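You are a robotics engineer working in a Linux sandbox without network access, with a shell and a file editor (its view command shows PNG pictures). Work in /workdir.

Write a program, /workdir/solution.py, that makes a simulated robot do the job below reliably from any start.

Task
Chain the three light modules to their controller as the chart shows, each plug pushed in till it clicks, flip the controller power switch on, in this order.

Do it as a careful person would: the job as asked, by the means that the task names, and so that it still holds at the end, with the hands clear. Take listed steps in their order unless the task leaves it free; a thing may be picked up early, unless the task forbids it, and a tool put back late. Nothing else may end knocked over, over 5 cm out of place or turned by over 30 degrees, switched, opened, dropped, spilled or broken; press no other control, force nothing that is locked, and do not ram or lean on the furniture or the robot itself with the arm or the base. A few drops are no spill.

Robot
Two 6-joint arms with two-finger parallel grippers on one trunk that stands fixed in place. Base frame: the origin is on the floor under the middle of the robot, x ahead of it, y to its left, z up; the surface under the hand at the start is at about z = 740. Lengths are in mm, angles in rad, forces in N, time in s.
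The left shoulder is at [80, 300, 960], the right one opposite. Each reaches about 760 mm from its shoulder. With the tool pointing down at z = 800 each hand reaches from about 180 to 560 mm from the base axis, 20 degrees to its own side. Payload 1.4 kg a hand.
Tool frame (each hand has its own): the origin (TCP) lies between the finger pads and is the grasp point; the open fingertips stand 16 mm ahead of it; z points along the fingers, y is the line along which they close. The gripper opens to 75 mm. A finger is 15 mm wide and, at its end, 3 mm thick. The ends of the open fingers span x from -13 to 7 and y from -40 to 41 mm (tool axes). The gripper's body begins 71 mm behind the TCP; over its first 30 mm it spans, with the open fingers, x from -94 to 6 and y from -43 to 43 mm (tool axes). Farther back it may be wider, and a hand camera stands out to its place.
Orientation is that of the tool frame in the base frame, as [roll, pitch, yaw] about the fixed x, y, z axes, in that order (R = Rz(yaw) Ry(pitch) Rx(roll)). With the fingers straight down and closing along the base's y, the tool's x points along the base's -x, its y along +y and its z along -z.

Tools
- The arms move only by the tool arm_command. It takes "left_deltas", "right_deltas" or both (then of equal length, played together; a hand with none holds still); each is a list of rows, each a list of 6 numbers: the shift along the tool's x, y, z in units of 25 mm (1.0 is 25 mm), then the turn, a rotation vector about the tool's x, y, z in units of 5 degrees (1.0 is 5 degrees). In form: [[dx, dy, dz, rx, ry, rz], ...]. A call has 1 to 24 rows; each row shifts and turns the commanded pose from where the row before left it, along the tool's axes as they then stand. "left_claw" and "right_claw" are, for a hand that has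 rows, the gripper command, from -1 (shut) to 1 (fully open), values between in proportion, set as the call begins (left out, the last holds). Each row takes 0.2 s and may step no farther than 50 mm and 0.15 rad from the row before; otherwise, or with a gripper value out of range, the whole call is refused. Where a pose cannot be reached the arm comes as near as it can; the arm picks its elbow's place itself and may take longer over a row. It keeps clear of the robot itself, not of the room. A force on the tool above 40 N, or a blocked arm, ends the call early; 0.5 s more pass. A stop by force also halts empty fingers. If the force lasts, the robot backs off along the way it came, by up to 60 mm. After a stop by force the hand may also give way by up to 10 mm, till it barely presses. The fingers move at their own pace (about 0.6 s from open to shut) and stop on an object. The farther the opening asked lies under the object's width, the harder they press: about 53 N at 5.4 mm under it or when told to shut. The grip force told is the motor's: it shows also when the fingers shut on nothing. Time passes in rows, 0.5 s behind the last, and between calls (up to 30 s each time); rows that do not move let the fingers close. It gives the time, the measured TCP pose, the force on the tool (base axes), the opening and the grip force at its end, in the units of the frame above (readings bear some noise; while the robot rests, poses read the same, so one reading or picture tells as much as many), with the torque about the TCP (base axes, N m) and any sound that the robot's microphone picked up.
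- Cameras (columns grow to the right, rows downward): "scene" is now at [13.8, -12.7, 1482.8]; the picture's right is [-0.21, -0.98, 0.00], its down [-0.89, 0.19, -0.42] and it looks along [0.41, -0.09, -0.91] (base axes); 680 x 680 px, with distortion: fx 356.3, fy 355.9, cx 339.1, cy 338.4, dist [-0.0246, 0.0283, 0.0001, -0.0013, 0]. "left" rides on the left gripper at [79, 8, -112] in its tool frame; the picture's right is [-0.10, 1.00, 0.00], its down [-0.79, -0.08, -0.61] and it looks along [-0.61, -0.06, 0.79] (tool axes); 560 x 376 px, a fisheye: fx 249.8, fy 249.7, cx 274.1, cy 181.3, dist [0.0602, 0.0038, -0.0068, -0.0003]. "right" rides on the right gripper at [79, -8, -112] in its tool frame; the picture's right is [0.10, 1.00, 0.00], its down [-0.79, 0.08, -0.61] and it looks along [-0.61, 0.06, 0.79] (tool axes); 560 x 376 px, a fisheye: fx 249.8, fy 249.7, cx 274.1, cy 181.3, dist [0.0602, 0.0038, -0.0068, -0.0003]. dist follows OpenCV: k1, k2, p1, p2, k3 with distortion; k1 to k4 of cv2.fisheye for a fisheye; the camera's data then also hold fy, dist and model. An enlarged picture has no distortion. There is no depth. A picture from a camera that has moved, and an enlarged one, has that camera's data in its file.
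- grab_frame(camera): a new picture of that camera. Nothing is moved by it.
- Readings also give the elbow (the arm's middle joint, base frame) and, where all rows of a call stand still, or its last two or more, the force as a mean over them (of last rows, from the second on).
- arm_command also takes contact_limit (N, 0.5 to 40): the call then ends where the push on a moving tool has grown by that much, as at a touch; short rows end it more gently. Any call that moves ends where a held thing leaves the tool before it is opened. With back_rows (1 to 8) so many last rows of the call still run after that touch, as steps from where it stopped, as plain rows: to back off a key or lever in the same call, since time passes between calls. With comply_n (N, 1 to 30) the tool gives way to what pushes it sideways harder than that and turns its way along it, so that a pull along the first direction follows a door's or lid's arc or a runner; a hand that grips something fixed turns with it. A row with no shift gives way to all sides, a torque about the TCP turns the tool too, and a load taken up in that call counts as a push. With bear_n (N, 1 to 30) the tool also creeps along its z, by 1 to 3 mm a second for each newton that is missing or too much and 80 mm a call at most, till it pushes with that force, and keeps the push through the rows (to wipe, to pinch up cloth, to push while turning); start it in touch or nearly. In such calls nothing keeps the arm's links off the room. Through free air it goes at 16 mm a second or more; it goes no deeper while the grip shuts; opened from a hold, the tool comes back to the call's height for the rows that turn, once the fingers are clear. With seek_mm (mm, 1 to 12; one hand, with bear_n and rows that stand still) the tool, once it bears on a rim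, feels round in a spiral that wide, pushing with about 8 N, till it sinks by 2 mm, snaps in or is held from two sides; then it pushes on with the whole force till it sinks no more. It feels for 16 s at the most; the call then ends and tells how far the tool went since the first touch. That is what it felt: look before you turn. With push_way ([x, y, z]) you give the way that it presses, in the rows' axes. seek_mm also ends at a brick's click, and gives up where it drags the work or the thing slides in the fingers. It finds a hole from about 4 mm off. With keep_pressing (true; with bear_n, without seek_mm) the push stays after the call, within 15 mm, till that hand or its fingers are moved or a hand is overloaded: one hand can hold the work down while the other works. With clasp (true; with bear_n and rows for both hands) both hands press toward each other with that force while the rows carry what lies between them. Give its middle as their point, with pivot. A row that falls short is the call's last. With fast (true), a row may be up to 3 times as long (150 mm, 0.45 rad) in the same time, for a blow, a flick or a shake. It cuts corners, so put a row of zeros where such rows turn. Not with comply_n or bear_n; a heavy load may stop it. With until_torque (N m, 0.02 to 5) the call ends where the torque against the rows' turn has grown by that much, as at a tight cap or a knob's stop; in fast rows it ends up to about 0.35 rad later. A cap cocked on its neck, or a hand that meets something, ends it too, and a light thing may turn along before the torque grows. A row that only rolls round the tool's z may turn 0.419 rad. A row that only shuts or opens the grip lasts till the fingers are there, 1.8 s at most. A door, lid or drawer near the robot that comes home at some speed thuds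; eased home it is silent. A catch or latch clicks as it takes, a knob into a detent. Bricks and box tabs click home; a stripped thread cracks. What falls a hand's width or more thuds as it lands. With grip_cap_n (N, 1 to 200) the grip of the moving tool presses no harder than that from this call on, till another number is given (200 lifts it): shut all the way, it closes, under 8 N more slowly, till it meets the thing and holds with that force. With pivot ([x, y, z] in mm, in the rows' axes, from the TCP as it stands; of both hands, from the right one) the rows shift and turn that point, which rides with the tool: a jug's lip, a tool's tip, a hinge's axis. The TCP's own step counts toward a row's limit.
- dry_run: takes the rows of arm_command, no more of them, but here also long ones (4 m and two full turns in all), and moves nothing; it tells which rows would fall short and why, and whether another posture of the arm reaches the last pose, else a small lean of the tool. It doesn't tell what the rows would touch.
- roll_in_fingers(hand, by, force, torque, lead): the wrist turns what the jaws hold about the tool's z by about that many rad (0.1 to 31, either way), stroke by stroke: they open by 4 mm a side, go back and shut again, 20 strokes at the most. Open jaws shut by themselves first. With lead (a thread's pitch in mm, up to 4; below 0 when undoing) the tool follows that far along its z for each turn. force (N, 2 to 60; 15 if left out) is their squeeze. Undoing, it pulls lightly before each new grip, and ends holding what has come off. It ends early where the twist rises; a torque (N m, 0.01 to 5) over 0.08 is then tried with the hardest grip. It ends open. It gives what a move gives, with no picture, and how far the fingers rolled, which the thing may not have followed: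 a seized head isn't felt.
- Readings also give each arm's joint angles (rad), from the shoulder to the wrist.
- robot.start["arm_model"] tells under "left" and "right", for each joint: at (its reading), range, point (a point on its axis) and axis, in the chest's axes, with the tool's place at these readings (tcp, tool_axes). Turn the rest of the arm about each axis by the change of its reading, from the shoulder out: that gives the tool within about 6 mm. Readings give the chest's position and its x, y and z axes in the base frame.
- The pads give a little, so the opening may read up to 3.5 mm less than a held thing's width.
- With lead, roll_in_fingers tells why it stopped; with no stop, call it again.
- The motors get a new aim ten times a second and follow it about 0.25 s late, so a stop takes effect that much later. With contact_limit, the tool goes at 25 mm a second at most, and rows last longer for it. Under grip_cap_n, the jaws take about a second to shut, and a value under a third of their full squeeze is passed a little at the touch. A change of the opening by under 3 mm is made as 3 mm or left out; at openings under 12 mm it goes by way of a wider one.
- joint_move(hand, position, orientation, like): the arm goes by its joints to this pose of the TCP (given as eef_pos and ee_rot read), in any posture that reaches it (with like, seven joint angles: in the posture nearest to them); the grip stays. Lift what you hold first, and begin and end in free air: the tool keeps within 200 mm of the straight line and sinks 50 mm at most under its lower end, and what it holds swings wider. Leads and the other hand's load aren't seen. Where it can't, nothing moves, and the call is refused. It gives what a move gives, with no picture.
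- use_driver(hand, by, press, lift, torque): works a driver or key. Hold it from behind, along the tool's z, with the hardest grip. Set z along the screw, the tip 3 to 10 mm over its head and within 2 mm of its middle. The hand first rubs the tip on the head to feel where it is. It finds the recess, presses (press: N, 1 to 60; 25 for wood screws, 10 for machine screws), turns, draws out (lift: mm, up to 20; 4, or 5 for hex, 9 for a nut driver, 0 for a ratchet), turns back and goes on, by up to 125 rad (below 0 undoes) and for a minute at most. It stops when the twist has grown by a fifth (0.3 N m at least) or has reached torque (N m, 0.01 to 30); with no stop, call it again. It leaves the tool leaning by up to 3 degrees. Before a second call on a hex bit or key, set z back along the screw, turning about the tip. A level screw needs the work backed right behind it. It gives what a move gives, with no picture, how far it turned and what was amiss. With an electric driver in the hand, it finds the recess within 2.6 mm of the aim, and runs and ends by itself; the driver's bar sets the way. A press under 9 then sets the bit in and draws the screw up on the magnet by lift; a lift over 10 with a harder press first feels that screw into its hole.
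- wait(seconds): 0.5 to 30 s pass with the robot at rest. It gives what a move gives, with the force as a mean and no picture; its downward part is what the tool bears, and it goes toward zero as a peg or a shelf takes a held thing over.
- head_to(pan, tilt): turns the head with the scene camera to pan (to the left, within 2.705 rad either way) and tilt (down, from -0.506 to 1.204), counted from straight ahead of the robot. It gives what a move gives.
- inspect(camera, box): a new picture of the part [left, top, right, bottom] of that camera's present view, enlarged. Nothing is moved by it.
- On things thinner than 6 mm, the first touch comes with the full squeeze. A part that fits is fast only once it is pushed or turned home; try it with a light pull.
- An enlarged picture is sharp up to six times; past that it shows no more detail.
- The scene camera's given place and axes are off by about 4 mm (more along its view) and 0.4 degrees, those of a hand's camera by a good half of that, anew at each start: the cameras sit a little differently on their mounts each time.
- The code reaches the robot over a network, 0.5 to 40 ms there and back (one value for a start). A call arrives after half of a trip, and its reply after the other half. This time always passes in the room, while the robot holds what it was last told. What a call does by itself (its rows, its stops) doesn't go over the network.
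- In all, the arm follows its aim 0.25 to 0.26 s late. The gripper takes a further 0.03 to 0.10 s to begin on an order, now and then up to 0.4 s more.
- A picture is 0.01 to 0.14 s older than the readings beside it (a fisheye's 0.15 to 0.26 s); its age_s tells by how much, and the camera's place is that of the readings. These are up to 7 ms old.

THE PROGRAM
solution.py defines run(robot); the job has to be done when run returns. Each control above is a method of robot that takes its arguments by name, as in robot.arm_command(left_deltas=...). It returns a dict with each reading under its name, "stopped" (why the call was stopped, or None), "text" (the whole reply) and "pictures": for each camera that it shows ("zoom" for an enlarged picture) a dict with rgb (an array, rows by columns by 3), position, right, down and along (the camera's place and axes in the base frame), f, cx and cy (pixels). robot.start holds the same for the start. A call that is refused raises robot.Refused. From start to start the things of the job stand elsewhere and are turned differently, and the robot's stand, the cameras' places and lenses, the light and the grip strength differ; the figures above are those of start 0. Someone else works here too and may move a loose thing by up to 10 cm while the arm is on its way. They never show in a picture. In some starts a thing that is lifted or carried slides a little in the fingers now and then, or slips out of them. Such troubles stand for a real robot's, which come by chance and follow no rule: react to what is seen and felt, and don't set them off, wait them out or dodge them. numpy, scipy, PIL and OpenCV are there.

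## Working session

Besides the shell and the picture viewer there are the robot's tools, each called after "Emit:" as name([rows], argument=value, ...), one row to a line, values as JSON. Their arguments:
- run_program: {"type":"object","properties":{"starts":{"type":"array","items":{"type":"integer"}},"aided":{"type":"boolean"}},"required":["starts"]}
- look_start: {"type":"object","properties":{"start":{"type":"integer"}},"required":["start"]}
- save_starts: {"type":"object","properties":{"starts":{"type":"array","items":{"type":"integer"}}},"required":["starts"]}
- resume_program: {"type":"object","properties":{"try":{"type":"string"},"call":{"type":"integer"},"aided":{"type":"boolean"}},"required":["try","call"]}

Start 0 reads:
clock: 0.0
left_eef_pos: [398.7, 300.0, 883.6]
left_ee_rot: [3.133, 0.009, 3.128]
left_force: [0.4, 0.0, -0.2]
left_wrist_torque: [0.02, -0.05, 0.0]
left_opening: 75.0
left_grip_force: 0.0
left_joint angles: [0.005, 0.468, 0.0, 1.63, 1.035, 1.58, -0.007]
left_elbow: [199.0, 299.1, 1196.1]
right_eef_pos: [397.2, -300.3, 884.1]
right_ee_rot: [-3.133, 0.002, -3.131]
right_force: [-0.8, -0.4, 0.0]
right_wrist_torque: [0.02, 0.0, 0.01]
right_opening: 75.0
right_grip_force: 0.0
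right_joint angles: [0.003, 0.468, 0.0, 1.63, 1.042, 1.58, -0.007]
right_elbow: [199.0, -299.0, 1196.1]
chest position: [-0.0, -0.1, 959.9]
chest axes: [[1.0, 0.0, 0.0], [0.0, 1.0, 0.0], [0.0, 0.0, 1.0]]
head pan, tilt: [-0.209, 1.136]
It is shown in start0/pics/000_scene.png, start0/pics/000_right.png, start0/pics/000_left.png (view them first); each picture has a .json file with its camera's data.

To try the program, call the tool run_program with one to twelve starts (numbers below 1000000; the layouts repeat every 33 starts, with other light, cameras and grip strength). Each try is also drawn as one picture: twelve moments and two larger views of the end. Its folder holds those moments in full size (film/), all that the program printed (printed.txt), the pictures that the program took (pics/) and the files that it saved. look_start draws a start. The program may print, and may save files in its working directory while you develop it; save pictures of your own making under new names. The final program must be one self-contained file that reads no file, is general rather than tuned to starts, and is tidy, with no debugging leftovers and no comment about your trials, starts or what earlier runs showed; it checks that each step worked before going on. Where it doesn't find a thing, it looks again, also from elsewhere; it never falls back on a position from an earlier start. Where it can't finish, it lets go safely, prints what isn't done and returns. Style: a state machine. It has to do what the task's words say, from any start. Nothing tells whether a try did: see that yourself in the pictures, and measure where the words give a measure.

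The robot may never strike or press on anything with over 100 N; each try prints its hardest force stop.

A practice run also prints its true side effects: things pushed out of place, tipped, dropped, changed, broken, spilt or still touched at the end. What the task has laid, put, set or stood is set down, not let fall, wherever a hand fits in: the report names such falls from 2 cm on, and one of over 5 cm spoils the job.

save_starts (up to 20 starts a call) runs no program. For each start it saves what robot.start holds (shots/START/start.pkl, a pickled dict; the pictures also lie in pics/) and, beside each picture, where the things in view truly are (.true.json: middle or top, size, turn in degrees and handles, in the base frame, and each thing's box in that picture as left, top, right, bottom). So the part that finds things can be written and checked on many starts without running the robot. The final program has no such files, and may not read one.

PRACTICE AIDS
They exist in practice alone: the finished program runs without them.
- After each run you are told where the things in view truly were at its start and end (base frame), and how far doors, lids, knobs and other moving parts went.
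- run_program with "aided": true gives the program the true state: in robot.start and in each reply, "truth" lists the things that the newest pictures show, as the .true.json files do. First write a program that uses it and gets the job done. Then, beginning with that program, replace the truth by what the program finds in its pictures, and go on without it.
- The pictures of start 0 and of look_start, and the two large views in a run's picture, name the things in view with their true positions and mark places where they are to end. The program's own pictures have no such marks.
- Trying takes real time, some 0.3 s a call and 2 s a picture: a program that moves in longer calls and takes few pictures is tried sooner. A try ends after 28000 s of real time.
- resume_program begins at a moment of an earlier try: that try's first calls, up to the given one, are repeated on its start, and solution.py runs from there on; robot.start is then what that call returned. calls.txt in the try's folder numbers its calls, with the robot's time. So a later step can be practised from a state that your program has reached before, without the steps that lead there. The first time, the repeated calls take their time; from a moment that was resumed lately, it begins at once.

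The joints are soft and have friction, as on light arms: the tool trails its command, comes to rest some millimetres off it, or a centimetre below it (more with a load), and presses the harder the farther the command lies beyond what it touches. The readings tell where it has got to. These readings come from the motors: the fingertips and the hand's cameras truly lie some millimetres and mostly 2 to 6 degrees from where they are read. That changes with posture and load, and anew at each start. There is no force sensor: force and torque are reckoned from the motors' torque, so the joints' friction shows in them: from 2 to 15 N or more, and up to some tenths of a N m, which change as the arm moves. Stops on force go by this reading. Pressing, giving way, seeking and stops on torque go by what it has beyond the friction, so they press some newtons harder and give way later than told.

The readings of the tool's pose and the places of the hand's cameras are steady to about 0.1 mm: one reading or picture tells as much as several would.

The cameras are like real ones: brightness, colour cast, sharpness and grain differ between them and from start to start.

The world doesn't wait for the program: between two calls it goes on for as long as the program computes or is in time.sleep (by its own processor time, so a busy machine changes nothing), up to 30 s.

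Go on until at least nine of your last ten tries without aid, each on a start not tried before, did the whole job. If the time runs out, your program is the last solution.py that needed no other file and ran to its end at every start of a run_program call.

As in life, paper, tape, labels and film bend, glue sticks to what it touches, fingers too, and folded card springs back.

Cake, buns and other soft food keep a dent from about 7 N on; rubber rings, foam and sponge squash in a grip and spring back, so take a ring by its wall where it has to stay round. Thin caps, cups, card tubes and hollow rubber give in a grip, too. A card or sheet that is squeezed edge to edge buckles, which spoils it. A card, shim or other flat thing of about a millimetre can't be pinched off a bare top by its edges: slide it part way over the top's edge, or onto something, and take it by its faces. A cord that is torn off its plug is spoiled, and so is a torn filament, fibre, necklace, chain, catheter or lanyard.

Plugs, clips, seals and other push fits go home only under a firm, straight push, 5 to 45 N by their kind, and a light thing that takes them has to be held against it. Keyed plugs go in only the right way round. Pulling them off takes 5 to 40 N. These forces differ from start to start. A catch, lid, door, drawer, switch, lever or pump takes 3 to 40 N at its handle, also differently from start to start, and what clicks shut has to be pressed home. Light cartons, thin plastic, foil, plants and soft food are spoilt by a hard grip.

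```bash
cd /workdir; ls -laR . | head -50; cat start0/pics/*.json; nproc; free -g; python3 -V; pip list 2>/dev/null
```

```text
.:
total 16
drwxr-xr-x  4 agent agent 4096 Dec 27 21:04 .
drwxr-xr-x 22 root  root  4096 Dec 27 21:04 ..
drwxr-xr-x  2 agent agent 4096 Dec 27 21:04 pics
drwxr-xr-x  3 agent agent 4096 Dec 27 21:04 start0

./pics:
total 8
drwxr-xr-x 2 agent agent 4096 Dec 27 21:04 .
drwxr-xr-x 4 agent agent 4096 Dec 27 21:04 ..

./start0:
total 12
drwxr-xr-x 3 agent agent 4096 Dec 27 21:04 .
drwxr-xr-x 4 agent agent 4096 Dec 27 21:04 ..
drwxr-xr-x 2 agent agent 4096 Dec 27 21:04 pics

./start0/pics:
total 1152
drwxr-xr-x 2 agent agent   4096 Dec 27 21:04 .
drwxr-xr-x 3 agent agent   4096 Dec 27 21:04 ..
-rw-r--r-- 1 agent agent    271 Jan  1  1970 000_left.json
-rw-r--r-- 1 agent agent 254890 Jan  1  1970 000_left.png
-rw-r--r-- 1 agent agent    274 Jan  1  1970 000_right.json
-rw-r--r-- 1 agent agent 314176 Jan  1  1970 000_right.png
-rw-r--r-- 1 agent agent    274 Jan  1  1970 000_scene.json
-rw-r--r-- 1 agent agent 583589 Jan  1  1970 000_scene.png
{"position": [319.6, 307.6, 994.5], "right": [0.1123, 0.9936, 0.0107], "down": [0.7805, -0.0949, 0.6179], "along": [0.615, -0.061, -0.7861], "f": 249.8, "cx": 274.1, "cy": 181.3, "fy": 249.7, "dist": [0.0602, 0.0038, -0.0068, -0.0003], "model": "fisheye", "age_s": 0.215}{"position": [318.4, -307.9, 995.9], "right": [-0.1064, 0.9943, -0.0075], "down": [0.7846, 0.0885, 0.6136], "along": [0.6108, 0.0593, -0.7896], "f": 249.8, "cx": 274.1, "cy": 181.3, "fy": 249.7, "dist": [0.0602, 0.0038, -0.0068, -0.0003], "model": "fisheye", "age_s": 0.231}{"position": [13.8, -12.7, 1482.8], "right": [-0.2075, -0.9782, 0.0], "down": [-0.8873, 0.1883, -0.4211], "along": [0.4119, -0.0874, -0.907], "f": 356.3, "cx": 339.1, "cy": 338.4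, "fy": 355.9, "dist": [-0.0246, 0.0283, 0.0001, -0.0013, 0], "model": "radial", "age_s": 0.024}2
               total        used        free      shared  buff/cache   available
Mem:               3           0           3           0           0           3
Swap:              0           0           0
Python 3.13.15
```

View /workdir/start0/pics/000_scene.png

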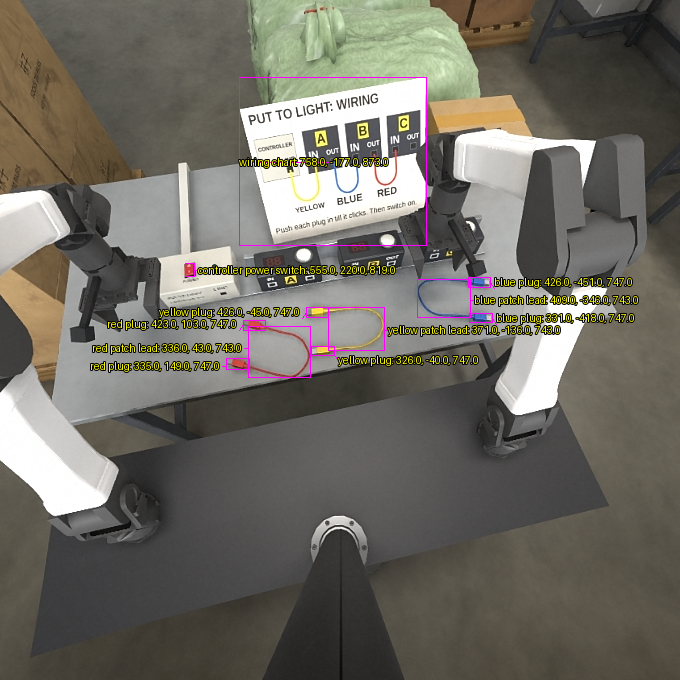

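View /workdir/start0/pics/000_right.png

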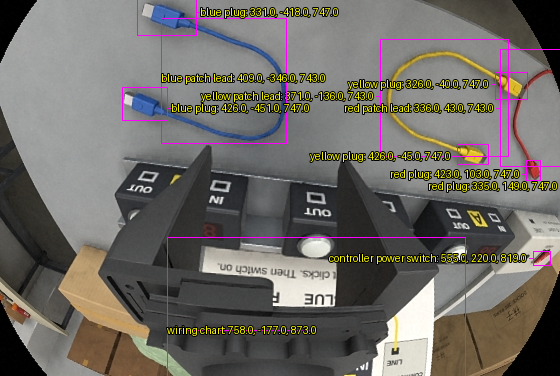

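View /workdir/start0/pics/000_left.png

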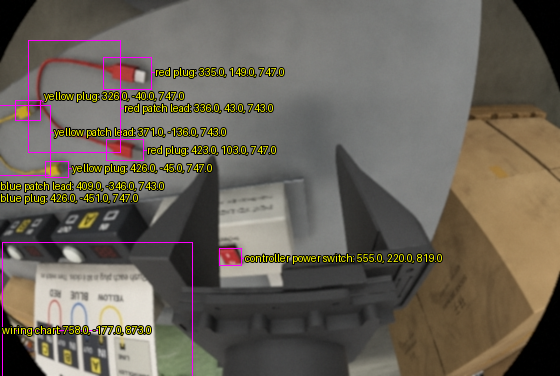

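Emit:
save_starts(starts=[0,1,2,3,4,5,6,7,8,9,10,11,12,13,14,15,16,17,18,19])

```text
shots/0: start.pkl, pics/000_scene.true.json, pics/000_right.true.json, pics/000_left.true.json
shots/1: start.pkl, pics/000_scene.true.json, pics/000_right.true.json, pics/000_left.true.json
shots/2: start.pkl, pics/000_scene.true.json, pics/000_right.true.json, pics/000_left.true.json
shots/3: start.pkl, pics/000_scene.true.json, pics/000_right.true.json, pics/000_left.true.json
shots/4: start.pkl, pics/000_scene.true.json, pics/000_right.true.json, pics/000_left.true.json
shots/5: start.pkl, pics/000_scene.true.json, pics/000_right.true.json, pics/000_left.true.json
shots/6: start.pkl, pics/000_scene.true.json, pics/000_right.true.json, pics/000_left.true.json
shots/7: start.pkl, pics/000_scene.true.json, pics/000_right.true.json, pics/000_left.true.json
shots/8: start.pkl, pics/000_scene.true.json, pics/000_right.true.json, pics/000_left.true.json
shots/9: start.pkl, pics/000_scene.true.json, pics/000_right.true.json, pics/000_left.true.json
shots/10: start.pkl, pics/000_scene.true.json, pics/000_right.true.json, pics/000_left.true.json
shots/11: start.pkl, pics/000_scene.true.json, pics/000_right.true.json, pics/000_left.true.json
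shots/12: start.pkl, pics/000_scene.true.json, pics/000_right.true.json, pics/000_left.true.json
shots/13: start.pkl, pics/000_scene.true.json, pics/000_right.true.json, pics/000_left.true.json
shots/14: start.pkl, pics/000_scene.true.json, pics/000_right.true.json, pics/000_left.true.json
shots/15: start.pkl, pics/000_scene.true.json, pics/000_right.true.json, pics/000_left.true.json
shots/16: start.pkl, pics/000_scene.true.json, pics/000_right.true.json, pics/000_left.true.json
shots/17: start.pkl, pics/000_scene.true.json, pics/000_right.true.json, pics/000_left.true.json
shots/18: start.pkl, pics/000_scene.true.json, pics/000_right.true.json, pics/000_left.true.json
shots/19: start.pkl, pics/000_scene.true.json, pics/000_right.true.json, pics/000_left.true.json
```

Emit:
save_starts(starts=[20,21,22,23,24,25,26,27,28,29,30,31,32])

```text
shots/20: start.pkl, pics/000_scene.true.json, pics/000_right.true.json, pics/000_left.true.json
shots/21: start.pkl, pics/000_scene.true.json, pics/000_right.true.json, pics/000_left.true.json
shots/22: start.pkl, pics/000_scene.true.json, pics/000_right.true.json, pics/000_left.true.json
shots/23: start.pkl, pics/000_scene.true.json, pics/000_right.true.json, pics/000_left.true.json
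shots/24: start.pkl, pics/000_scene.true.json, pics/000_right.true.json, pics/000_left.true.json
shots/25: start.pkl, pics/000_scene.true.json, pics/000_right.true.json, pics/000_left.true.json
shots/26: start.pkl, pics/000_scene.true.json, pics/000_right.true.json, pics/000_left.true.json
shots/27: start.pkl, pics/000_scene.true.json, pics/000_right.true.json, pics/000_left.true.json
shots/28: start.pkl, pics/000_scene.true.json, pics/000_right.true.json, pics/000_left.true.json
shots/29: start.pkl, pics/000_scene.true.json, pics/000_right.true.json, pics/000_left.true.json
shots/30: start.pkl, pics/000_scene.true.json, pics/000_right.true.json, pics/000_left.true.json
shots/31: start.pkl, pics/000_scene.true.json, pics/000_right.true.json, pics/000_left.true.json
shots/32: start.pkl, pics/000_scene.true.json, pics/000_right.true.json, pics/000_left.true.json
```

```bash
cd /workdir; cat shots/0/pics/000_scene.true.json; echo; python3 -c "
import pickle,pprint
s=pickle.load(open('shots/0/start.pkl','rb'))
for k,v in s.items():
    if k=='pictures':
        for c,p in v.items(): print(c,{a:(b if a!='rgb' else b.shape) for a,b in p.items()})
    else: print(k,':',v)
"
```

```text
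{"time_s": 0.0, "things": [{"name": "yellow patch lead", "centre": [371.0, -136.0, 743.0], "corners": [[397.0, -183.0, 742.0], [425.0, -69.0, 747.0], [325.0, -63.0, 747.0], [338.0, -174.0, 742.0]], "top_z": 747.0, "box": [328, 307, 384, 350]}, {"name": "yellow plug", "centre": [326.0, -40.0, 747.0], "size": [16.0, 14.0, 51.0], "yaw": -3.0, "tilt": 90, "foot_top_z": [740.0, 754.0], "box": [311, 346, 334, 355]}, {"name": "yellow plug", "centre": [426.0, -45.0, 747.0], "size": [16.0, 14.0, 51.0], "yaw": -3.0, "tilt": 90, "foot_top_z": [740.0, 754.0], "box": [306, 307, 328, 317]}, {"name": "blue patch lead", "centre": [409.0, -346.0, 743.0], "corners": [[433.0, -429.0, 747.0], [455.0, -317.0, 742.0], [384.0, -303.0, 742.0], [339.0, -396.0, 747.0]], "top_z": 747.0, "box": [417, 279, 470, 317]}, {"name": "blue plug", "centre": [426.0, -451.0, 747.0], "size": [16.0, 14.0, 51.0], "yaw": 161.0, "tilt": 90, "foot_top_z": [740.0, 754.0], "box": [468, 277, 490, 287]}, {"name": "blue plug", "centre": [331.0, -418.0, 747.0], "size": [16.0, 14.0, 51.0], "yaw": 161.0, "tilt": 90, "foot_top_z": [740.0, 754.0], "box": [469, 313, 492, 322]}, {"name": "red patch lead", "centre": [336.0, 43.0, 743.0], "corners": [[355.0, -3.0, 742.0], [413.0, 82.0, 747.0], [324.0, 128.0, 747.0], [284.0, 25.0, 742.0]], "top_z": 747.0, "box": [248, 326, 310, 377]}, {"name": "red plug", "centre": [335.0, 149.0, 747.0], "size": [16.0, 14.0, 51.0], "yaw": -27.0, "tilt": 90, "foot_top_z": [740.0, 754.0], "box": [226, 358, 249, 369]}, {"name": "red plug", "centre": [423.0, 103.0, 747.0], "size": [16.0, 14.0, 51.0], "yaw": -27.0, "tilt": 90, "foot_top_z": [740.0, 754.0], "box": [243, 320, 265, 330]}, {"name": "controller power switch", "centre": [555.0, 220.0, 819.0], "handles": [[544.0, 220.0, 823.0]], "moves": "turns",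 "axis": [0.0, -1.0, 0.0], "pivot": [555.0, 220.0, 818.0], "now": -7.0, "shut_open": [-7.0, 7.0], "box": [185, 263, 194, 276]}, {"name": "wiring chart", "centre": [758.0, -177.0, 873.0], "size": [420.0, 193.0, 265.0], "yaw": -87.0, "tilt": 0, "foot_top_z": [740.0, 1005.0], "box": [239, 77, 426, 245]}]}
stopped : None
text : clock: 0.0
left_eef_pos: [398.7, 300.0, 883.6]
left_ee_rot: [3.133, 0.009, 3.128]
left_force: [0.4, 0.0, -0.2]
left_wrist_torque: [0.02, -0.05, 0.0]
left_opening: 75.0
left_grip_force: 0.0
left_joint angles: [0.005, 0.468, 0.0, 1.63, 1.035, 1.58, -0.007]
left_elbow: [199.0, 299.1, 1196.1]
right_eef_pos: [397.2, -300.3, 884.1]
right_ee_rot: [-3.133, 0.002, -3.131]
right_force: [-0.8, -0.4, 0.0]
right_wrist_torque: [0.02, 0.0, 0.01]
right_opening: 75.0
right_grip_force: 0.0
right_joint angles: [0.003, 0.468, 0.0, 1.63, 1.042, 1.58, -0.007]
right_elbow: [199.0, -299.0, 1196.1]
chest position: [-0.0, -0.1, 959.9]
chest axes: [[1.0, 0.0, 0.0], [0.0, 1.0, 0.0], [0.0, 0.0, 1.0]]
head pan, tilt: [-0.209, 1.136]
clock : 0.0
left_eef_pos : [398.7, 300.0, 883.6]
left_ee_rot : [3.133, 0.009, 3.128]
left_force : [0.4, 0.0, -0.2]
left_wrist_torque : [0.02, -0.05, 0.0]
left_opening : 75.0
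left_grip_force : 0.0
left_joint angles : [0.005, 0.468, 0.0, 1.63, 1.035, 1.58, -0.007]
left_elbow : [199.0, 299.1, 1196.1]
right_eef_pos : [397.2, -300.3, 884.1]
right_ee_rot : [-3.133, 0.002, -3.131]
right_force : [-0.8, -0.4, 0.0]
right_wrist_torque : [0.02, 0.0, 0.01]
right_opening : 75.0
right_grip_force : 0.0
right_joint angles : [0.003, 0.468, 0.0, 1.63, 1.042, 1.58, -0.007]
right_elbow : [199.0, -299.0, 1196.1]
chest position : [-0.0, -0.1, 959.9]
chest axes : [[1.0, 0.0, 0.0], [0.0, 1.0, 0.0], [0.0, 0.0, 1.0]]
head pan, tilt : [-0.209, 1.136]
scene {'position': array([  13.8,  -12.7, 1482.8]), 'right': array([-0.2075, -0.9782,  0.    ]), 'down': array([-0.8873,  0.1883, -0.4211]), 'along': array([ 0.4119, -0.0874, -0.907 ]), 'f': 356.3, 'cx': 339.1, 'cy': 338.4, 'fy': 355.9, 'dist': array([-0.0246,  0.0283,  0.0001, -0.0013,  0.    ]), 'model': 'radial', 'age_s': 0.024, 'rgb': (680, 680, 3)}
right {'position': array([ 318.4, -307.9,  995.9]), 'right': array([-0.1064,  0.9943, -0.0075]), 'down': array([0.7846, 0.0885, 0.6136]), 'along': array([ 0.6108,  0.0593, -0.7896]), 'f': 249.8, 'cx': 274.1, 'cy': 181.3, 'fy': 249.7, 'dist': array([ 0.0602,  0.0038, -0.0068, -0.0003]), 'model': 'fisheye', 'age_s': 0.231, 'rgb': (376, 560, 3)}
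left {'position': array([319.6, 307.6, 994.5]), 'right': array([0.1123, 0.9936, 0.0107]), 'down': array([ 0.7805, -0.0949,  0.6179]), 'along': array([ 0.615 , -0.061 , -0.7861]), 'f': 249.8, 'cx': 274.1, 'cy': 181.3, 'fy': 249.7, 'dist': array([ 0.0602,  0.0038, -0.0068, -0.0003]), 'model': 'fisheye', 'age_s': 0.215, 'rgb': (376, 560, 3)}
arm_model : {'left': {'at': [0.00593, 0.46792, 0.0, 1.62996, 1.03568, 1.57987, -0.00785], 'range': [[-2.58309, 3.01942], [-1.53589, 2.05949], [0.0, 0.0], [0.03491, 3.05433], [-1.53589, 1.53589], [0.03491, 3.10669], [-2.05949, 2.05949]], 'point': [[60.0, 300.0, -40.9], [80.0, 299.9, 0.0], [80.0, 299.9, 0.0], [199.1, 299.2, 235.6], [441.0, 297.7, 164.2], [481.1, 297.5, 90.5], [441.9, 298.1, 54.9]], 'axis': [[0.0, 0.0, -1.0], [0.0059, 1.0, 0.0], [0.0, 0.0, 0.0], [0.0059, 1.0, 0.0], [0.0059, 1.0, 0.0], [1.0, -0.0059, 0.008], [-0.008, -0.0091, 0.9999]], 'slides': [False, False, False, False, False, False, False], 'tcp': [398.9, 299.9, -76.4], 'tool_axes': [[-0.9999, 0.0137, -0.0079], [0.0136, 0.9999, 0.0092], [0.008, 0.0091, -0.9999]]}, 'right': {'at': [0.00401, 0.46722, 0.0, 1.63084, 1.04179, 1.57882, -0.00646], 'range': [[-2.58309, 3.01942], [-1.53589, 2.05949], [0.0, 0.0], [0.03491, 3.05433], [-1.53589, 1.53589], [0.03491, 3.10669], [-2.05949, 2.05949]], 'point': [[60.0, -300.0, -40.9], [80.0, -299.9, 0.0], [80.0, -299.9, 0.0], [198.9, -299.4, 235.7], [440.8, -298.5, 164.3], [480.5, -298.3, 90.3], [441.0, -298.8, 55.0]], 'axis': [[0.0, 0.0, 1.0], [-0.004, 1.0, 0.0], [0.0, 0.0, 0.0], [-0.004, 1.0, 0.0], [-0.004, 1.0, 0.0], [-1.0, -0.004, -0.0017], [0.0017, -0.008, -1.0]], 'slides': [False, False, False, False, False, False, False], 'tcp': [397.2, -300.3, -76.1], 'tool_axes': [[-0.9999, -0.0105, -0.0016], [-0.0105, 0.9999, -0.008], [0.0017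, -0.008, -1.0]]}}
```

```bash
cd /workdir; mkdir -p v; python3 -c "
import pickle,json,numpy as np
from PIL import Image,ImageDraw
for g in range(3):
    W=Image.new('RGB',(1800,1400))
    for i in range(12):
        n=g*12+i
        if n>32: break
        im=Image.open(f'shots/{n}/pics/000_scene.png').crop((40,40,640,390+0))
        ImageDraw.Draw(im).text((3,3),str(n),fill=(255,255,0))
        W.paste(im,((i%3)*600,(i//3)*350))
    W.save(f'v/ov{g}.png')
for n in range(33):
    s=pickle.load(open(f'shots/{n}/start.pkl','rb'))
    t=json.load(open(f'shots/{n}/pics/000_scene.true.json'))['things']
    print(n,s['chest position'],s['head pan, tilt'],s['left_eef_pos'],s['right_eef_pos'],s['pictures']['scene']['position'])
    print('    ',[(x['name'].split()[0][:3],[int(a) for a in x['centre']],x.get('yaw'),x.get('axis'),x.get('now')) for x in t if 'lead' not in x['name']])
"
```

```text
0 [-0.0, -0.1, 959.9] [-0.209, 1.136] [398.7, 300.0, 883.6] [397.2, -300.3, 884.1] [  13.8  -12.7 1482.8]
     [('yel', [326, -40, 747], -3.0, None, None), ('yel', [426, -45, 747], -3.0, None, None), ('blu', [426, -451, 747], 161.0, None, None), ('blu', [331, -418, 747], 161.0, None, None), ('red', [335, 149, 747], -27.0, None, None), ('red', [423, 103, 747], -27.0, None, None), ('con', [555, 220, 819], None, [0.0, -1.0, 0.0], -7.0), ('wir', [758, -177, 873], -87.0, None, None)]
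1 [-0.1, 0.0, 959.9] [-0.07, 0.922] [396.4, 297.9, 884.0] [396.7, -303.6, 883.7] [  28.9   -5.2 1497.5]
     [('yel', [371, 114, 747], 7.0, None, None), ('yel', [470, 126, 747], 7.0, None, None), ('blu', [439, -253, 747], -152.0, None, None), ('blu', [351, -300, 747], -152.0, None, None), ('red', [327, 314, 747], -21.0, None, None), ('red', [421, 278, 747], -21.0, None, None), ('con', [555, 320, 819], None, [0.0, -1.0, 0.0], -7.0), ('wir', [782, -86, 873], -83.0, None, None)]
2 [-0.0, -0.1, 960.1] [-0.213, 1.005] [397.8, 301.7, 883.4] [396.9, -301.3, 883.8] [  22.4  -14.8 1491.4]
     [('yel', [346, -113, 747], -13.0, None, None), ('yel', [445, -140, 747], -14.0, None, None), ('blu', [454, -352, 747], 179.0, None, None), ('blu', [336, -339, 747], 170.0, None, None), ('red', [339, 148, 747], 3.0, None, None), ('red', [439, 153, 747], 3.0, None, None), ('con', [555, 170, 819], None, [0.0, -1.0, 0.0], -7.0), ('wir', [788, -101, 873], -95.0, None, None)]
3 [-0.0, 0.1, 959.9] [-0.171, 0.972] [397.7, 301.1, 884.8] [398.6, -299.7, 884.3] [  25.1  -12.3 1493.7]
     [('yel', [368, -12, 747], 25.0, None, None), ('yel', [459, 31, 747], 25.0, None, None), ('blu', [469, -338, 747], -160.0, None, None), ('blu', [375, -372, 747], -160.0, None, None), ('red', [344, 177, 747], 13.0, None, None), ('red', [441, 199, 747], 13.0, None, None), ('con', [555, 220, 819], None, [0.0, -1.0, 0.0], -7.0)]
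4 [0.0, -0.1, 960.1] [-0.293, 1.019] [396.8, 303.0, 883.4] [397.1, -301.0, 883.4] [  20.2  -20.1 1490.4]
     [('yel', [340, -145, 747], 14.0, None, None), ('yel', [437, -119, 747], 16.0, None, None), ('blu', [468, -428, 747], 162.0, None, None), ('blu', [373, -398, 747], 162.0, None, None), ('red', [333, 96, 747], 37.0, None, None), ('red', [413, 157, 747], 37.0, None, None), ('con', [555, 120, 819], None, [0.0, -1.0, 0.0], -7.0), ('wir', [818, -250, 873], -77.0, None, None)]
5 [-0.0, 0.1, 959.8] [-0.333, 1.201] [397.9, 301.0, 884.4] [396.7, -300.9, 884.5] [   7.2  -18.4 1479. ]
     [('yel', [358, -106, 747], 29.0, None, None), ('yel', [446, -57, 747], 29.0, None, None), ('blu', [441, -467, 747], -164.0, None, None), ('blu', [344, -494, 747], -164.0, None, None), ('red', [313, 247, 747], 6.0, None, None), ('red', [413, 258, 747], 6.0, None, None), ('con', [555, 170, 819], None, [0.0, -1.0, 0.0], -7.0), ('wir', [776, -155, 873], -82.0, None, None)]
6 [-0.1, -0.1, 960.1] [0.117, 1.045] [399.9, 302.2, 884.1] [397.7, -303.6, 883.9] [  20.9    7.8 1488.6]
     [('yel', [361, 70, 747], -10.0, None, None), ('yel', [461, 57, 747], -9.0, None, None), ('blu', [432, -231, 747], 169.0, None, None), ('blu', [333, -215, 747], 167.0, None, None), ('red', [330, 240, 747], 33.0, None, None), ('red', [413, 295, 747], 33.0, None, None), ('con', [555, 270, 819], None, [0.0, -1.0, 0.0], -7.0)]
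7 [-0.2, 0.0, 960.1] [-0.202, 0.923] [398.1, 300.7, 884.3] [398.0, -300.4, 883.9] [  27.5  -15.1 1497.4]
     [('yel', [329, 47, 747], -12.0, None, None), ('yel', [427, 26, 747], -12.0, None, None), ('blu', [414, -406, 747], 150.0, None, None), ('blu', [328, -355, 747], 150.0, None, None), ('red', [367, 207, 747], 23.0, None, None), ('red', [460, 245, 747], 23.0, None, None), ('con', [555, 220, 819], None, [0.0, -1.0, 0.0], -7.0), ('wir', [786, -180, 873], -100.0, None, None)]
8 [-0.1, 0.1, 960.0] [-0.318, 0.892] [398.8, 297.3, 884.2] [397.0, -301.3, 883.7] [  27.   -24.  1499.8]
     [('yel', [382, -66, 747], 10.0, None, None), ('yel', [480, -49, 747], 10.0, None, None), ('blu', [484, -441, 747], -166.0, None, None), ('blu', [387, -465, 747], -166.0, None, None), ('red', [420, 186, 747], 15.0, None, None), ('red', [516, 213, 747], 15.0, None, None), ('con', [605, 170, 819], None, [0.0, -1.0, 0.0], -7.0)]
9 [-0.1, 0.1, 960.1] [-0.033, 1.011] [396.5, 297.5, 884.6] [396.4, -303.4, 883.8] [  23.7   -2.3 1491. ]
     [('yel', [318, 2, 747], 8.0, None, None), ('yel', [417, 15, 747], 8.0, None, None), ('blu', [464, -327, 747], 152.0, None, None), ('blu', [376, -280, 747], 152.0, None, None), ('red', [376, 155, 747], 8.0, None, None), ('red', [475, 170, 747], 8.0, None, None), ('con', [555, 220, 819], None, [0.0, -1.0, 0.0], -7.0)]
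10 [0.0, 0.1, 960.0] [-0.192, 0.977] [400.3, 299.1, 891.3] [399.3, -303.3, 883.7] [  24.5  -13.6 1493.4]
     [('yel', [324, 103, 747], 6.0, None, None), ('yel', [424, 114, 747], 6.0, None, None), ('blu', [448, -377, 747], 165.0, None, None), ('blu', [352, -350, 747], 165.0, None, None), ('red', [366, 222, 747], -2.0, None, None), ('red', [466, 219, 747], -1.0, None, None), ('con', [555, 220, 819], None, [0.0, -1.0, 0.0], -7.0)]
11 [0.0, -0.1, 960.0] [-0.129, 1.073] [398.0, 303.7, 884.6] [396.0, -303.8, 883.7] [  18.9   -8.5 1486.7]
     [('yel', [333, -15, 747], -7.0, None, None), ('yel', [432, -27, 747], -7.0, None, None), ('blu', [448, -364, 747], 158.0, None, None), ('blu', [355, -325, 747], 158.0, None, None), ('red', [323, 132, 747], -1.0, None, None), ('red', [423, 131, 747], -1.0, None, None), ('con', [555, 170, 819], None, [0.0, -1.0, 0.0], -7.0)]
12 [0.1, 0.0, 960.2] [-0.099, 0.955] [396.9, 296.0, 884.6] [397.3, -303.1, 884.0] [  26.7   -7.2 1495. ]
     [('yel', [321, -17, 747], 3.0, None, None), ('yel', [421, -10, 747], 7.0, None, None), ('blu', [419, -287, 747], -165.0, None, None), ('blu', [323, -315, 747], -161.0, None, None), ('red', [353, 165, 747], -17.0, None, None), ('red', [448, 135, 747], -17.0, None, None), ('con', [555, 220, 819], None, [0.0, -1.0, 0.0], -7.0), ('wir', [767, -166, 873], -80.0, None, None)]
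13 [0.1, -0.1, 960.0] [-0.192, 1.045] [399.5, 298.1, 884.3] [397.1, -302.9, 884.1] [  20.2  -12.8 1488.6]
     [('yel', [353, -39, 747], -36.0, None, None), ('yel', [403, -87, 747], -21.0, None, None), ('blu', [417, -321, 747], -175.0, None, None), ('blu', [315, -322, 747], -173.0, None, None), ('red', [364, 47, 747], 16.0, None, None), ('red', [460, 74, 747], 16.0, None, None), ('con', [555, 170, 819], None, [0.0, -1.0, 0.0], -7.0)]
14 [0.1, 0.1, 960.3] [-0.079, 1.037] [398.7, 298.6, 884.6] [392.6, -299.7, 883.7] [  21.8   -5.3 1489.2]
     [('yel', [352, 31, 747], -2.0, None, None), ('yel', [452, 28, 747], -2.0, None, None), ('blu', [474, -447, 747], 172.0, None, None), ('blu', [375, -433, 747], 172.0, None, None), ('red', [337, 290, 747], 18.0, None, None), ('red', [432, 321, 747], 18.0, None, None), ('con', [555, 220, 819], None, [0.0, -1.0, 0.0], -7.0)]
15 [-0.1, 0.2, 960.0] [-0.298, 1.107] [400.1, 299.3, 884.5] [397.4, -303.4, 883.9] [  14.5  -18.6 1484.6]
     [('yel', [337, -80, 747], -10.0, None, None), ('yel', [436, -98, 747], -11.0, None, None), ('blu', [427, -366, 747], 172.0, None, None), ('blu', [328, -352, 747], 171.0, None, None), ('red', [379, 101, 747], 8.0, None, None), ('red', [478, 115, 747], 8.0, None, None), ('con', [555, 170, 819], None, [0.0, -1.0, 0.0], -7.0), ('wir', [811, -122, 873], -88.0, None, None)]
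16 [0.1, -0.1, 960.0] [0.161, 0.869] [397.0, 299.3, 885.1] [398.1, -300.6, 884.3] [  31.    12.4 1501.4]
     [('yel', [380, -35, 747], 0.0, None, None), ('yel', [480, -36, 747], -1.0, None, None), ('blu', [462, -210, 747], -167.0, None, None), ('blu', [365, -233, 747], -167.0, None, None), ('red', [349, 131, 747], 34.0, None, None), ('red', [432, 187, 747], 34.0, None, None), ('con', [555, 270, 819], None, [0.0, -1.0, 0.0], -7.0)]
17 [-0.1, 0.1, 959.9] [-0.152, 1.201] [398.1, 303.2, 885.1] [396.8, -300.1, 883.9] [   9.7   -8.5 1479. ]
     [('yel', [356, -61, 747], -8.0, None, None), ('yel', [458, -69, 747], -6.0, None, None), ('blu', [454, -273, 747], -164.0, None, None), ('blu', [369, -298, 747], -159.0, None, None), ('red', [324, 126, 747], -5.0, None, None), ('red', [424, 118, 747], -5.0, None, None), ('con', [555, 220, 819], None, [0.0, -1.0, 0.0], -7.0), ('wir', [817, -146, 873], -92.0, None, None)]
18 [0.1, -0.1, 960.1] [-0.213, 0.925] [396.2, 300.0, 883.6] [398.0, -299.4, 884.0] [  27.2  -15.8 1497.3]
     [('yel', [359, -51, 747], -10.0, None, None), ('yel', [457, -69, 747], -10.0, None, None), ('blu', [429, -367, 747], 179.0, None, None), ('blu', [329, -365, 747], 179.0, None, None), ('red', [337, 131, 747], 16.0, None, None), ('red', [433, 159, 747], 16.0, None, None), ('con', [555, 220, 819], None, [0.0, -1.0, 0.0], -7.0), ('wir', [800, -191, 873], -93.0, None, None)]
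19 [-0.0, 0.0, 960.0] [-0.194, 1.03] [396.7, 300.2, 884.4] [393.6, -303.1, 884.5] [  21.1  -13.1 1489.6]
     [('yel', [372, -81, 747], -13.0, None, None), ('yel', [470, -104, 747], -13.0, None, None), ('blu', [465, -436, 747], 163.0, None, None), ('blu', [369, -407, 747], 163.0, None, None), ('red', [342, 263, 747], -22.0, None, None), ('red', [434, 225, 747], -22.0, None, None), ('con', [555, 220, 819], None, [0.0, -1.0, 0.0], -7.0), ('wir', [804, -148, 873], -75.0, None, None)]
20 [-0.1, -0.0, 960.1] [0.017, 0.976] [391.7, 301.0, 891.5] [397.4, -301.1, 883.9] [2.5800e+01 1.3000e+00 1.4935e+03]
     [('yel', [312, 30, 747], -8.0, None, None), ('yel', [411, 15, 747], -8.0, None, None), ('blu', [412, -319, 747], -156.0, None, None), ('blu', [321, -360, 747], -156.0, None, None), ('red', [328, 233, 747], 15.0, None, None), ('red', [425, 259, 747], 15.0, None, None), ('con', [555, 220, 819], None, [0.0, -1.0, 0.0], -7.0)]
21 [-0.1, 0.2, 959.9] [-0.216, 1.152] [397.8, 299.9, 884.1] [392.2, -301.2, 883.9] [  12.6  -12.8 1481.8]
     [('yel', [447, -114, 748], -14.0, None, None), ('yel', [527, -114, 747], -2.0, None, None), ('blu', [445, -328, 748], -180.0, None, None), ('blu', [379, -355, 747], -158.0, None, None), ('red', [417, 103, 747], -13.0, None, None), ('red', [515, 80, 747], -13.0, None, None), ('con', [605, 170, 819], None, [0.0, -1.0, 0.0], -7.0)]
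22 [0.1, -0.2, 960.0] [-0.199, 0.878] [396.8, 303.8, 884.3] [396.8, -300.5, 884.1] [  30.   -15.3 1500.8]
     [('yel', [310, -3, 747], -12.0, None, None), ('yel', [408, -23, 747], -12.0, None, None), ('blu', [419, -347, 747], -165.0, None, None), ('blu', [322, -372, 747], -165.0, None, None), ('red', [357, 310, 747], 5.0, None, None), ('red', [457, 320, 747], 5.0, None, None), ('con', [555, 220, 819], None, [0.0, -1.0, 0.0], -7.0)]
23 [-0.1, 0.2, 959.9] [0.075, 0.942] [397.8, 299.5, 884.6] [397.8, -296.8, 884.1] [  27.7    5.5 1495.9]
     [('yel', [366, 31, 747], 8.0, None, None), ('yel', [465, 45, 747], 8.0, None, None), ('blu', [460, -362, 747], 152.0, None, None), ('blu', [372, -315, 747], 152.0, None, None), ('red', [355, 332, 747], -25.0, None, None), ('red', [446, 291, 747], -25.0, None, None), ('con', [555, 320, 819], None, [0.0, -1.0, 0.0], -7.0)]
24 [0.0, -0.3, 959.9] [-0.311, 0.991] [398.3, 303.0, 883.3] [398.7, -299.8, 883.6] [  21.5  -21.6 1492.3]
     [('yel', [380, -89, 747], 29.0, None, None), ('yel', [467, -40, 747], 29.0, None, None), ('blu', [459, -471, 747], 146.0, None, None), ('blu', [376, -415, 747], 146.0, None, None), ('red', [400, 173, 747], 18.0, None, None), ('red', [495, 204, 747], 18.0, None, None), ('con', [605, 170, 819], None, [0.0, -1.0, 0.0], -7.0)]
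25 [0.0, -0.1, 959.8] [-0.058, 0.878] [398.7, 300.4, 883.5] [397.2, -301.2, 884.3] [  31.4   -4.5 1500.7]
     [('yel', [336, -47, 747], -24.0, None, None), ('yel', [428, -88, 747], -24.0, None, None), ('blu', [439, -293, 747], -167.0, None, None), ('blu', [341, -315, 747], -168.0, None, None), ('red', [325, 167, 747], -28.0, None, None), ('red', [413, 121, 747], -28.0, None, None), ('con', [555, 220, 819], None, [0.0, -1.0, 0.0], -7.0), ('wir', [775, -140, 873], -98.0, None, None)]
26 [0.1, -0.2, 959.9] [-0.052, 0.906] [397.2, 300.5, 884.5] [399.5, -301.1, 884.3] [  29.9   -4.  1498.7]
     [('yel', [343, 37, 747], -16.0, None, None), ('yel', [439, 9, 747], -16.0, None, None), ('blu', [449, -385, 747], 168.0, None, None), ('blu', [351, -364, 747], 168.0, None, None), ('red', [370, 149, 747], 0.0, None, None), ('red', [470, 149, 747], 0.0, None, None), ('con', [555, 220, 819], None, [0.0, -1.0, 0.0], -7.0), ('wir', [775, -56, 873], -102.0, None, None)]
27 [0.0, 0.0, 959.9] [-0.209, 0.972] [397.3, 301.1, 883.9] [398.0, -302.8, 883.1] [  24.5  -15.  1493.8]
     [('yel', [354, -73, 747], 33.0, None, None), ('yel', [438, -19, 747], 33.0, None, None), ('blu', [425, -405, 747], -154.0, None, None), ('blu', [335, -448, 747], -154.0, None, None), ('red', [354, 139, 747], -10.0, None, None), ('red', [452, 121, 747], -10.0, None, None), ('con', [555, 220, 819], None, [0.0, -1.0, 0.0], -7.0), ('wir', [776, -93, 873], -81.0, None, None)]
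28 [-0.0, 0.0, 960.0] [-0.23, 0.873] [398.3, 300.1, 883.6] [396.7, -303.9, 884.0] [  29.8  -17.8 1501.2]
     [('yel', [402, -23, 747], -23.0, None, None), ('yel', [494, -62, 747], -23.0, None, None), ('blu', [484, -381, 747], -143.0, None, None), ('blu', [404, -441, 747], -143.0, None, None), ('red', [405, 77, 747], -12.0, None, None), ('red', [502, 56, 747], -12.0, None, None), ('con', [605, 170, 819], None, [0.0, -1.0, 0.0], -7.0)]
29 [0.0, -0.0, 959.8] [-0.134, 0.887] [397.6, 298.2, 884.8] [397.0, -300.4, 883.8] [  30.4  -10.3 1500.1]
     [('yel', [363, -35, 747], -8.0, None, None), ('yel', [462, -49, 747], -8.0, None, None), ('blu', [472, -355, 747], 163.0, None, None), ('blu', [376, -326, 747], 163.0, None, None), ('red', [394, 253, 747], 6.0, None, None), ('red', [494, 263, 747], 6.0, None, None), ('con', [605, 170, 819], None, [0.0, -1.0, 0.0], -7.0)]
30 [-0.1, -0.2, 960.1] [-0.354, 1.197] [393.0, 303.1, 891.9] [311.8, -553.3, 887.1] [   7.1  -19.6 1479.1]
     [('yel', [334, -123, 747], 16.0, None, None), ('yel', [430, -96, 747], 16.0, None, None), ('blu', [425, -553, 747], 152.0, None, None), ('blu', [336, -506, 747], 152.0, None, None), ('red', [375, 234, 747], -11.0, None, None), ('red', [473, 215, 747], -11.0, None, None), ('con', [555, 120, 819], None, [0.0, -1.0, 0.0], -7.0)]
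31 [0.1, 0.0, 960.0] [-0.028, 0.913] [396.9, 303.5, 884.4] [397.2, -303.4, 882.8] [  29.6   -2.1 1498.2]
     [('yel', [379, -125, 748], 11.0, None, None), ('yel', [478, -105, 747], 10.0, None, None), ('blu', [482, -307, 748], -176.0, None, None), ('blu', [382, -312, 747], -176.0, None, None), ('red', [421, 243, 747], -5.0, None, None), ('red', [521, 234, 747], -5.0, None, None), ('con', [605, 170, 819], None, [0.0, -1.0, 0.0], -7.0)]
32 [0.1, 0.0, 960.0] [-0.129, 0.997] [395.7, 301.0, 885.0] [398.0, -301.1, 884.1] [  23.9   -9.1 1492. ]
     [('yel', [414, -85, 747], -4.0, None, None), ('yel', [514, -92, 747], -4.0, None, None), ('blu', [504, -340, 747], -162.0, None, None), ('blu', [409, -371, 747], -161.0, None, None), ('red', [408, 230, 747], 15.0, None, None), ('red', [504, 256, 747], 15.0, None, None), ('con', [605, 170, 819], None, [0.0, -1.0, 0.0], -7.0)]
```

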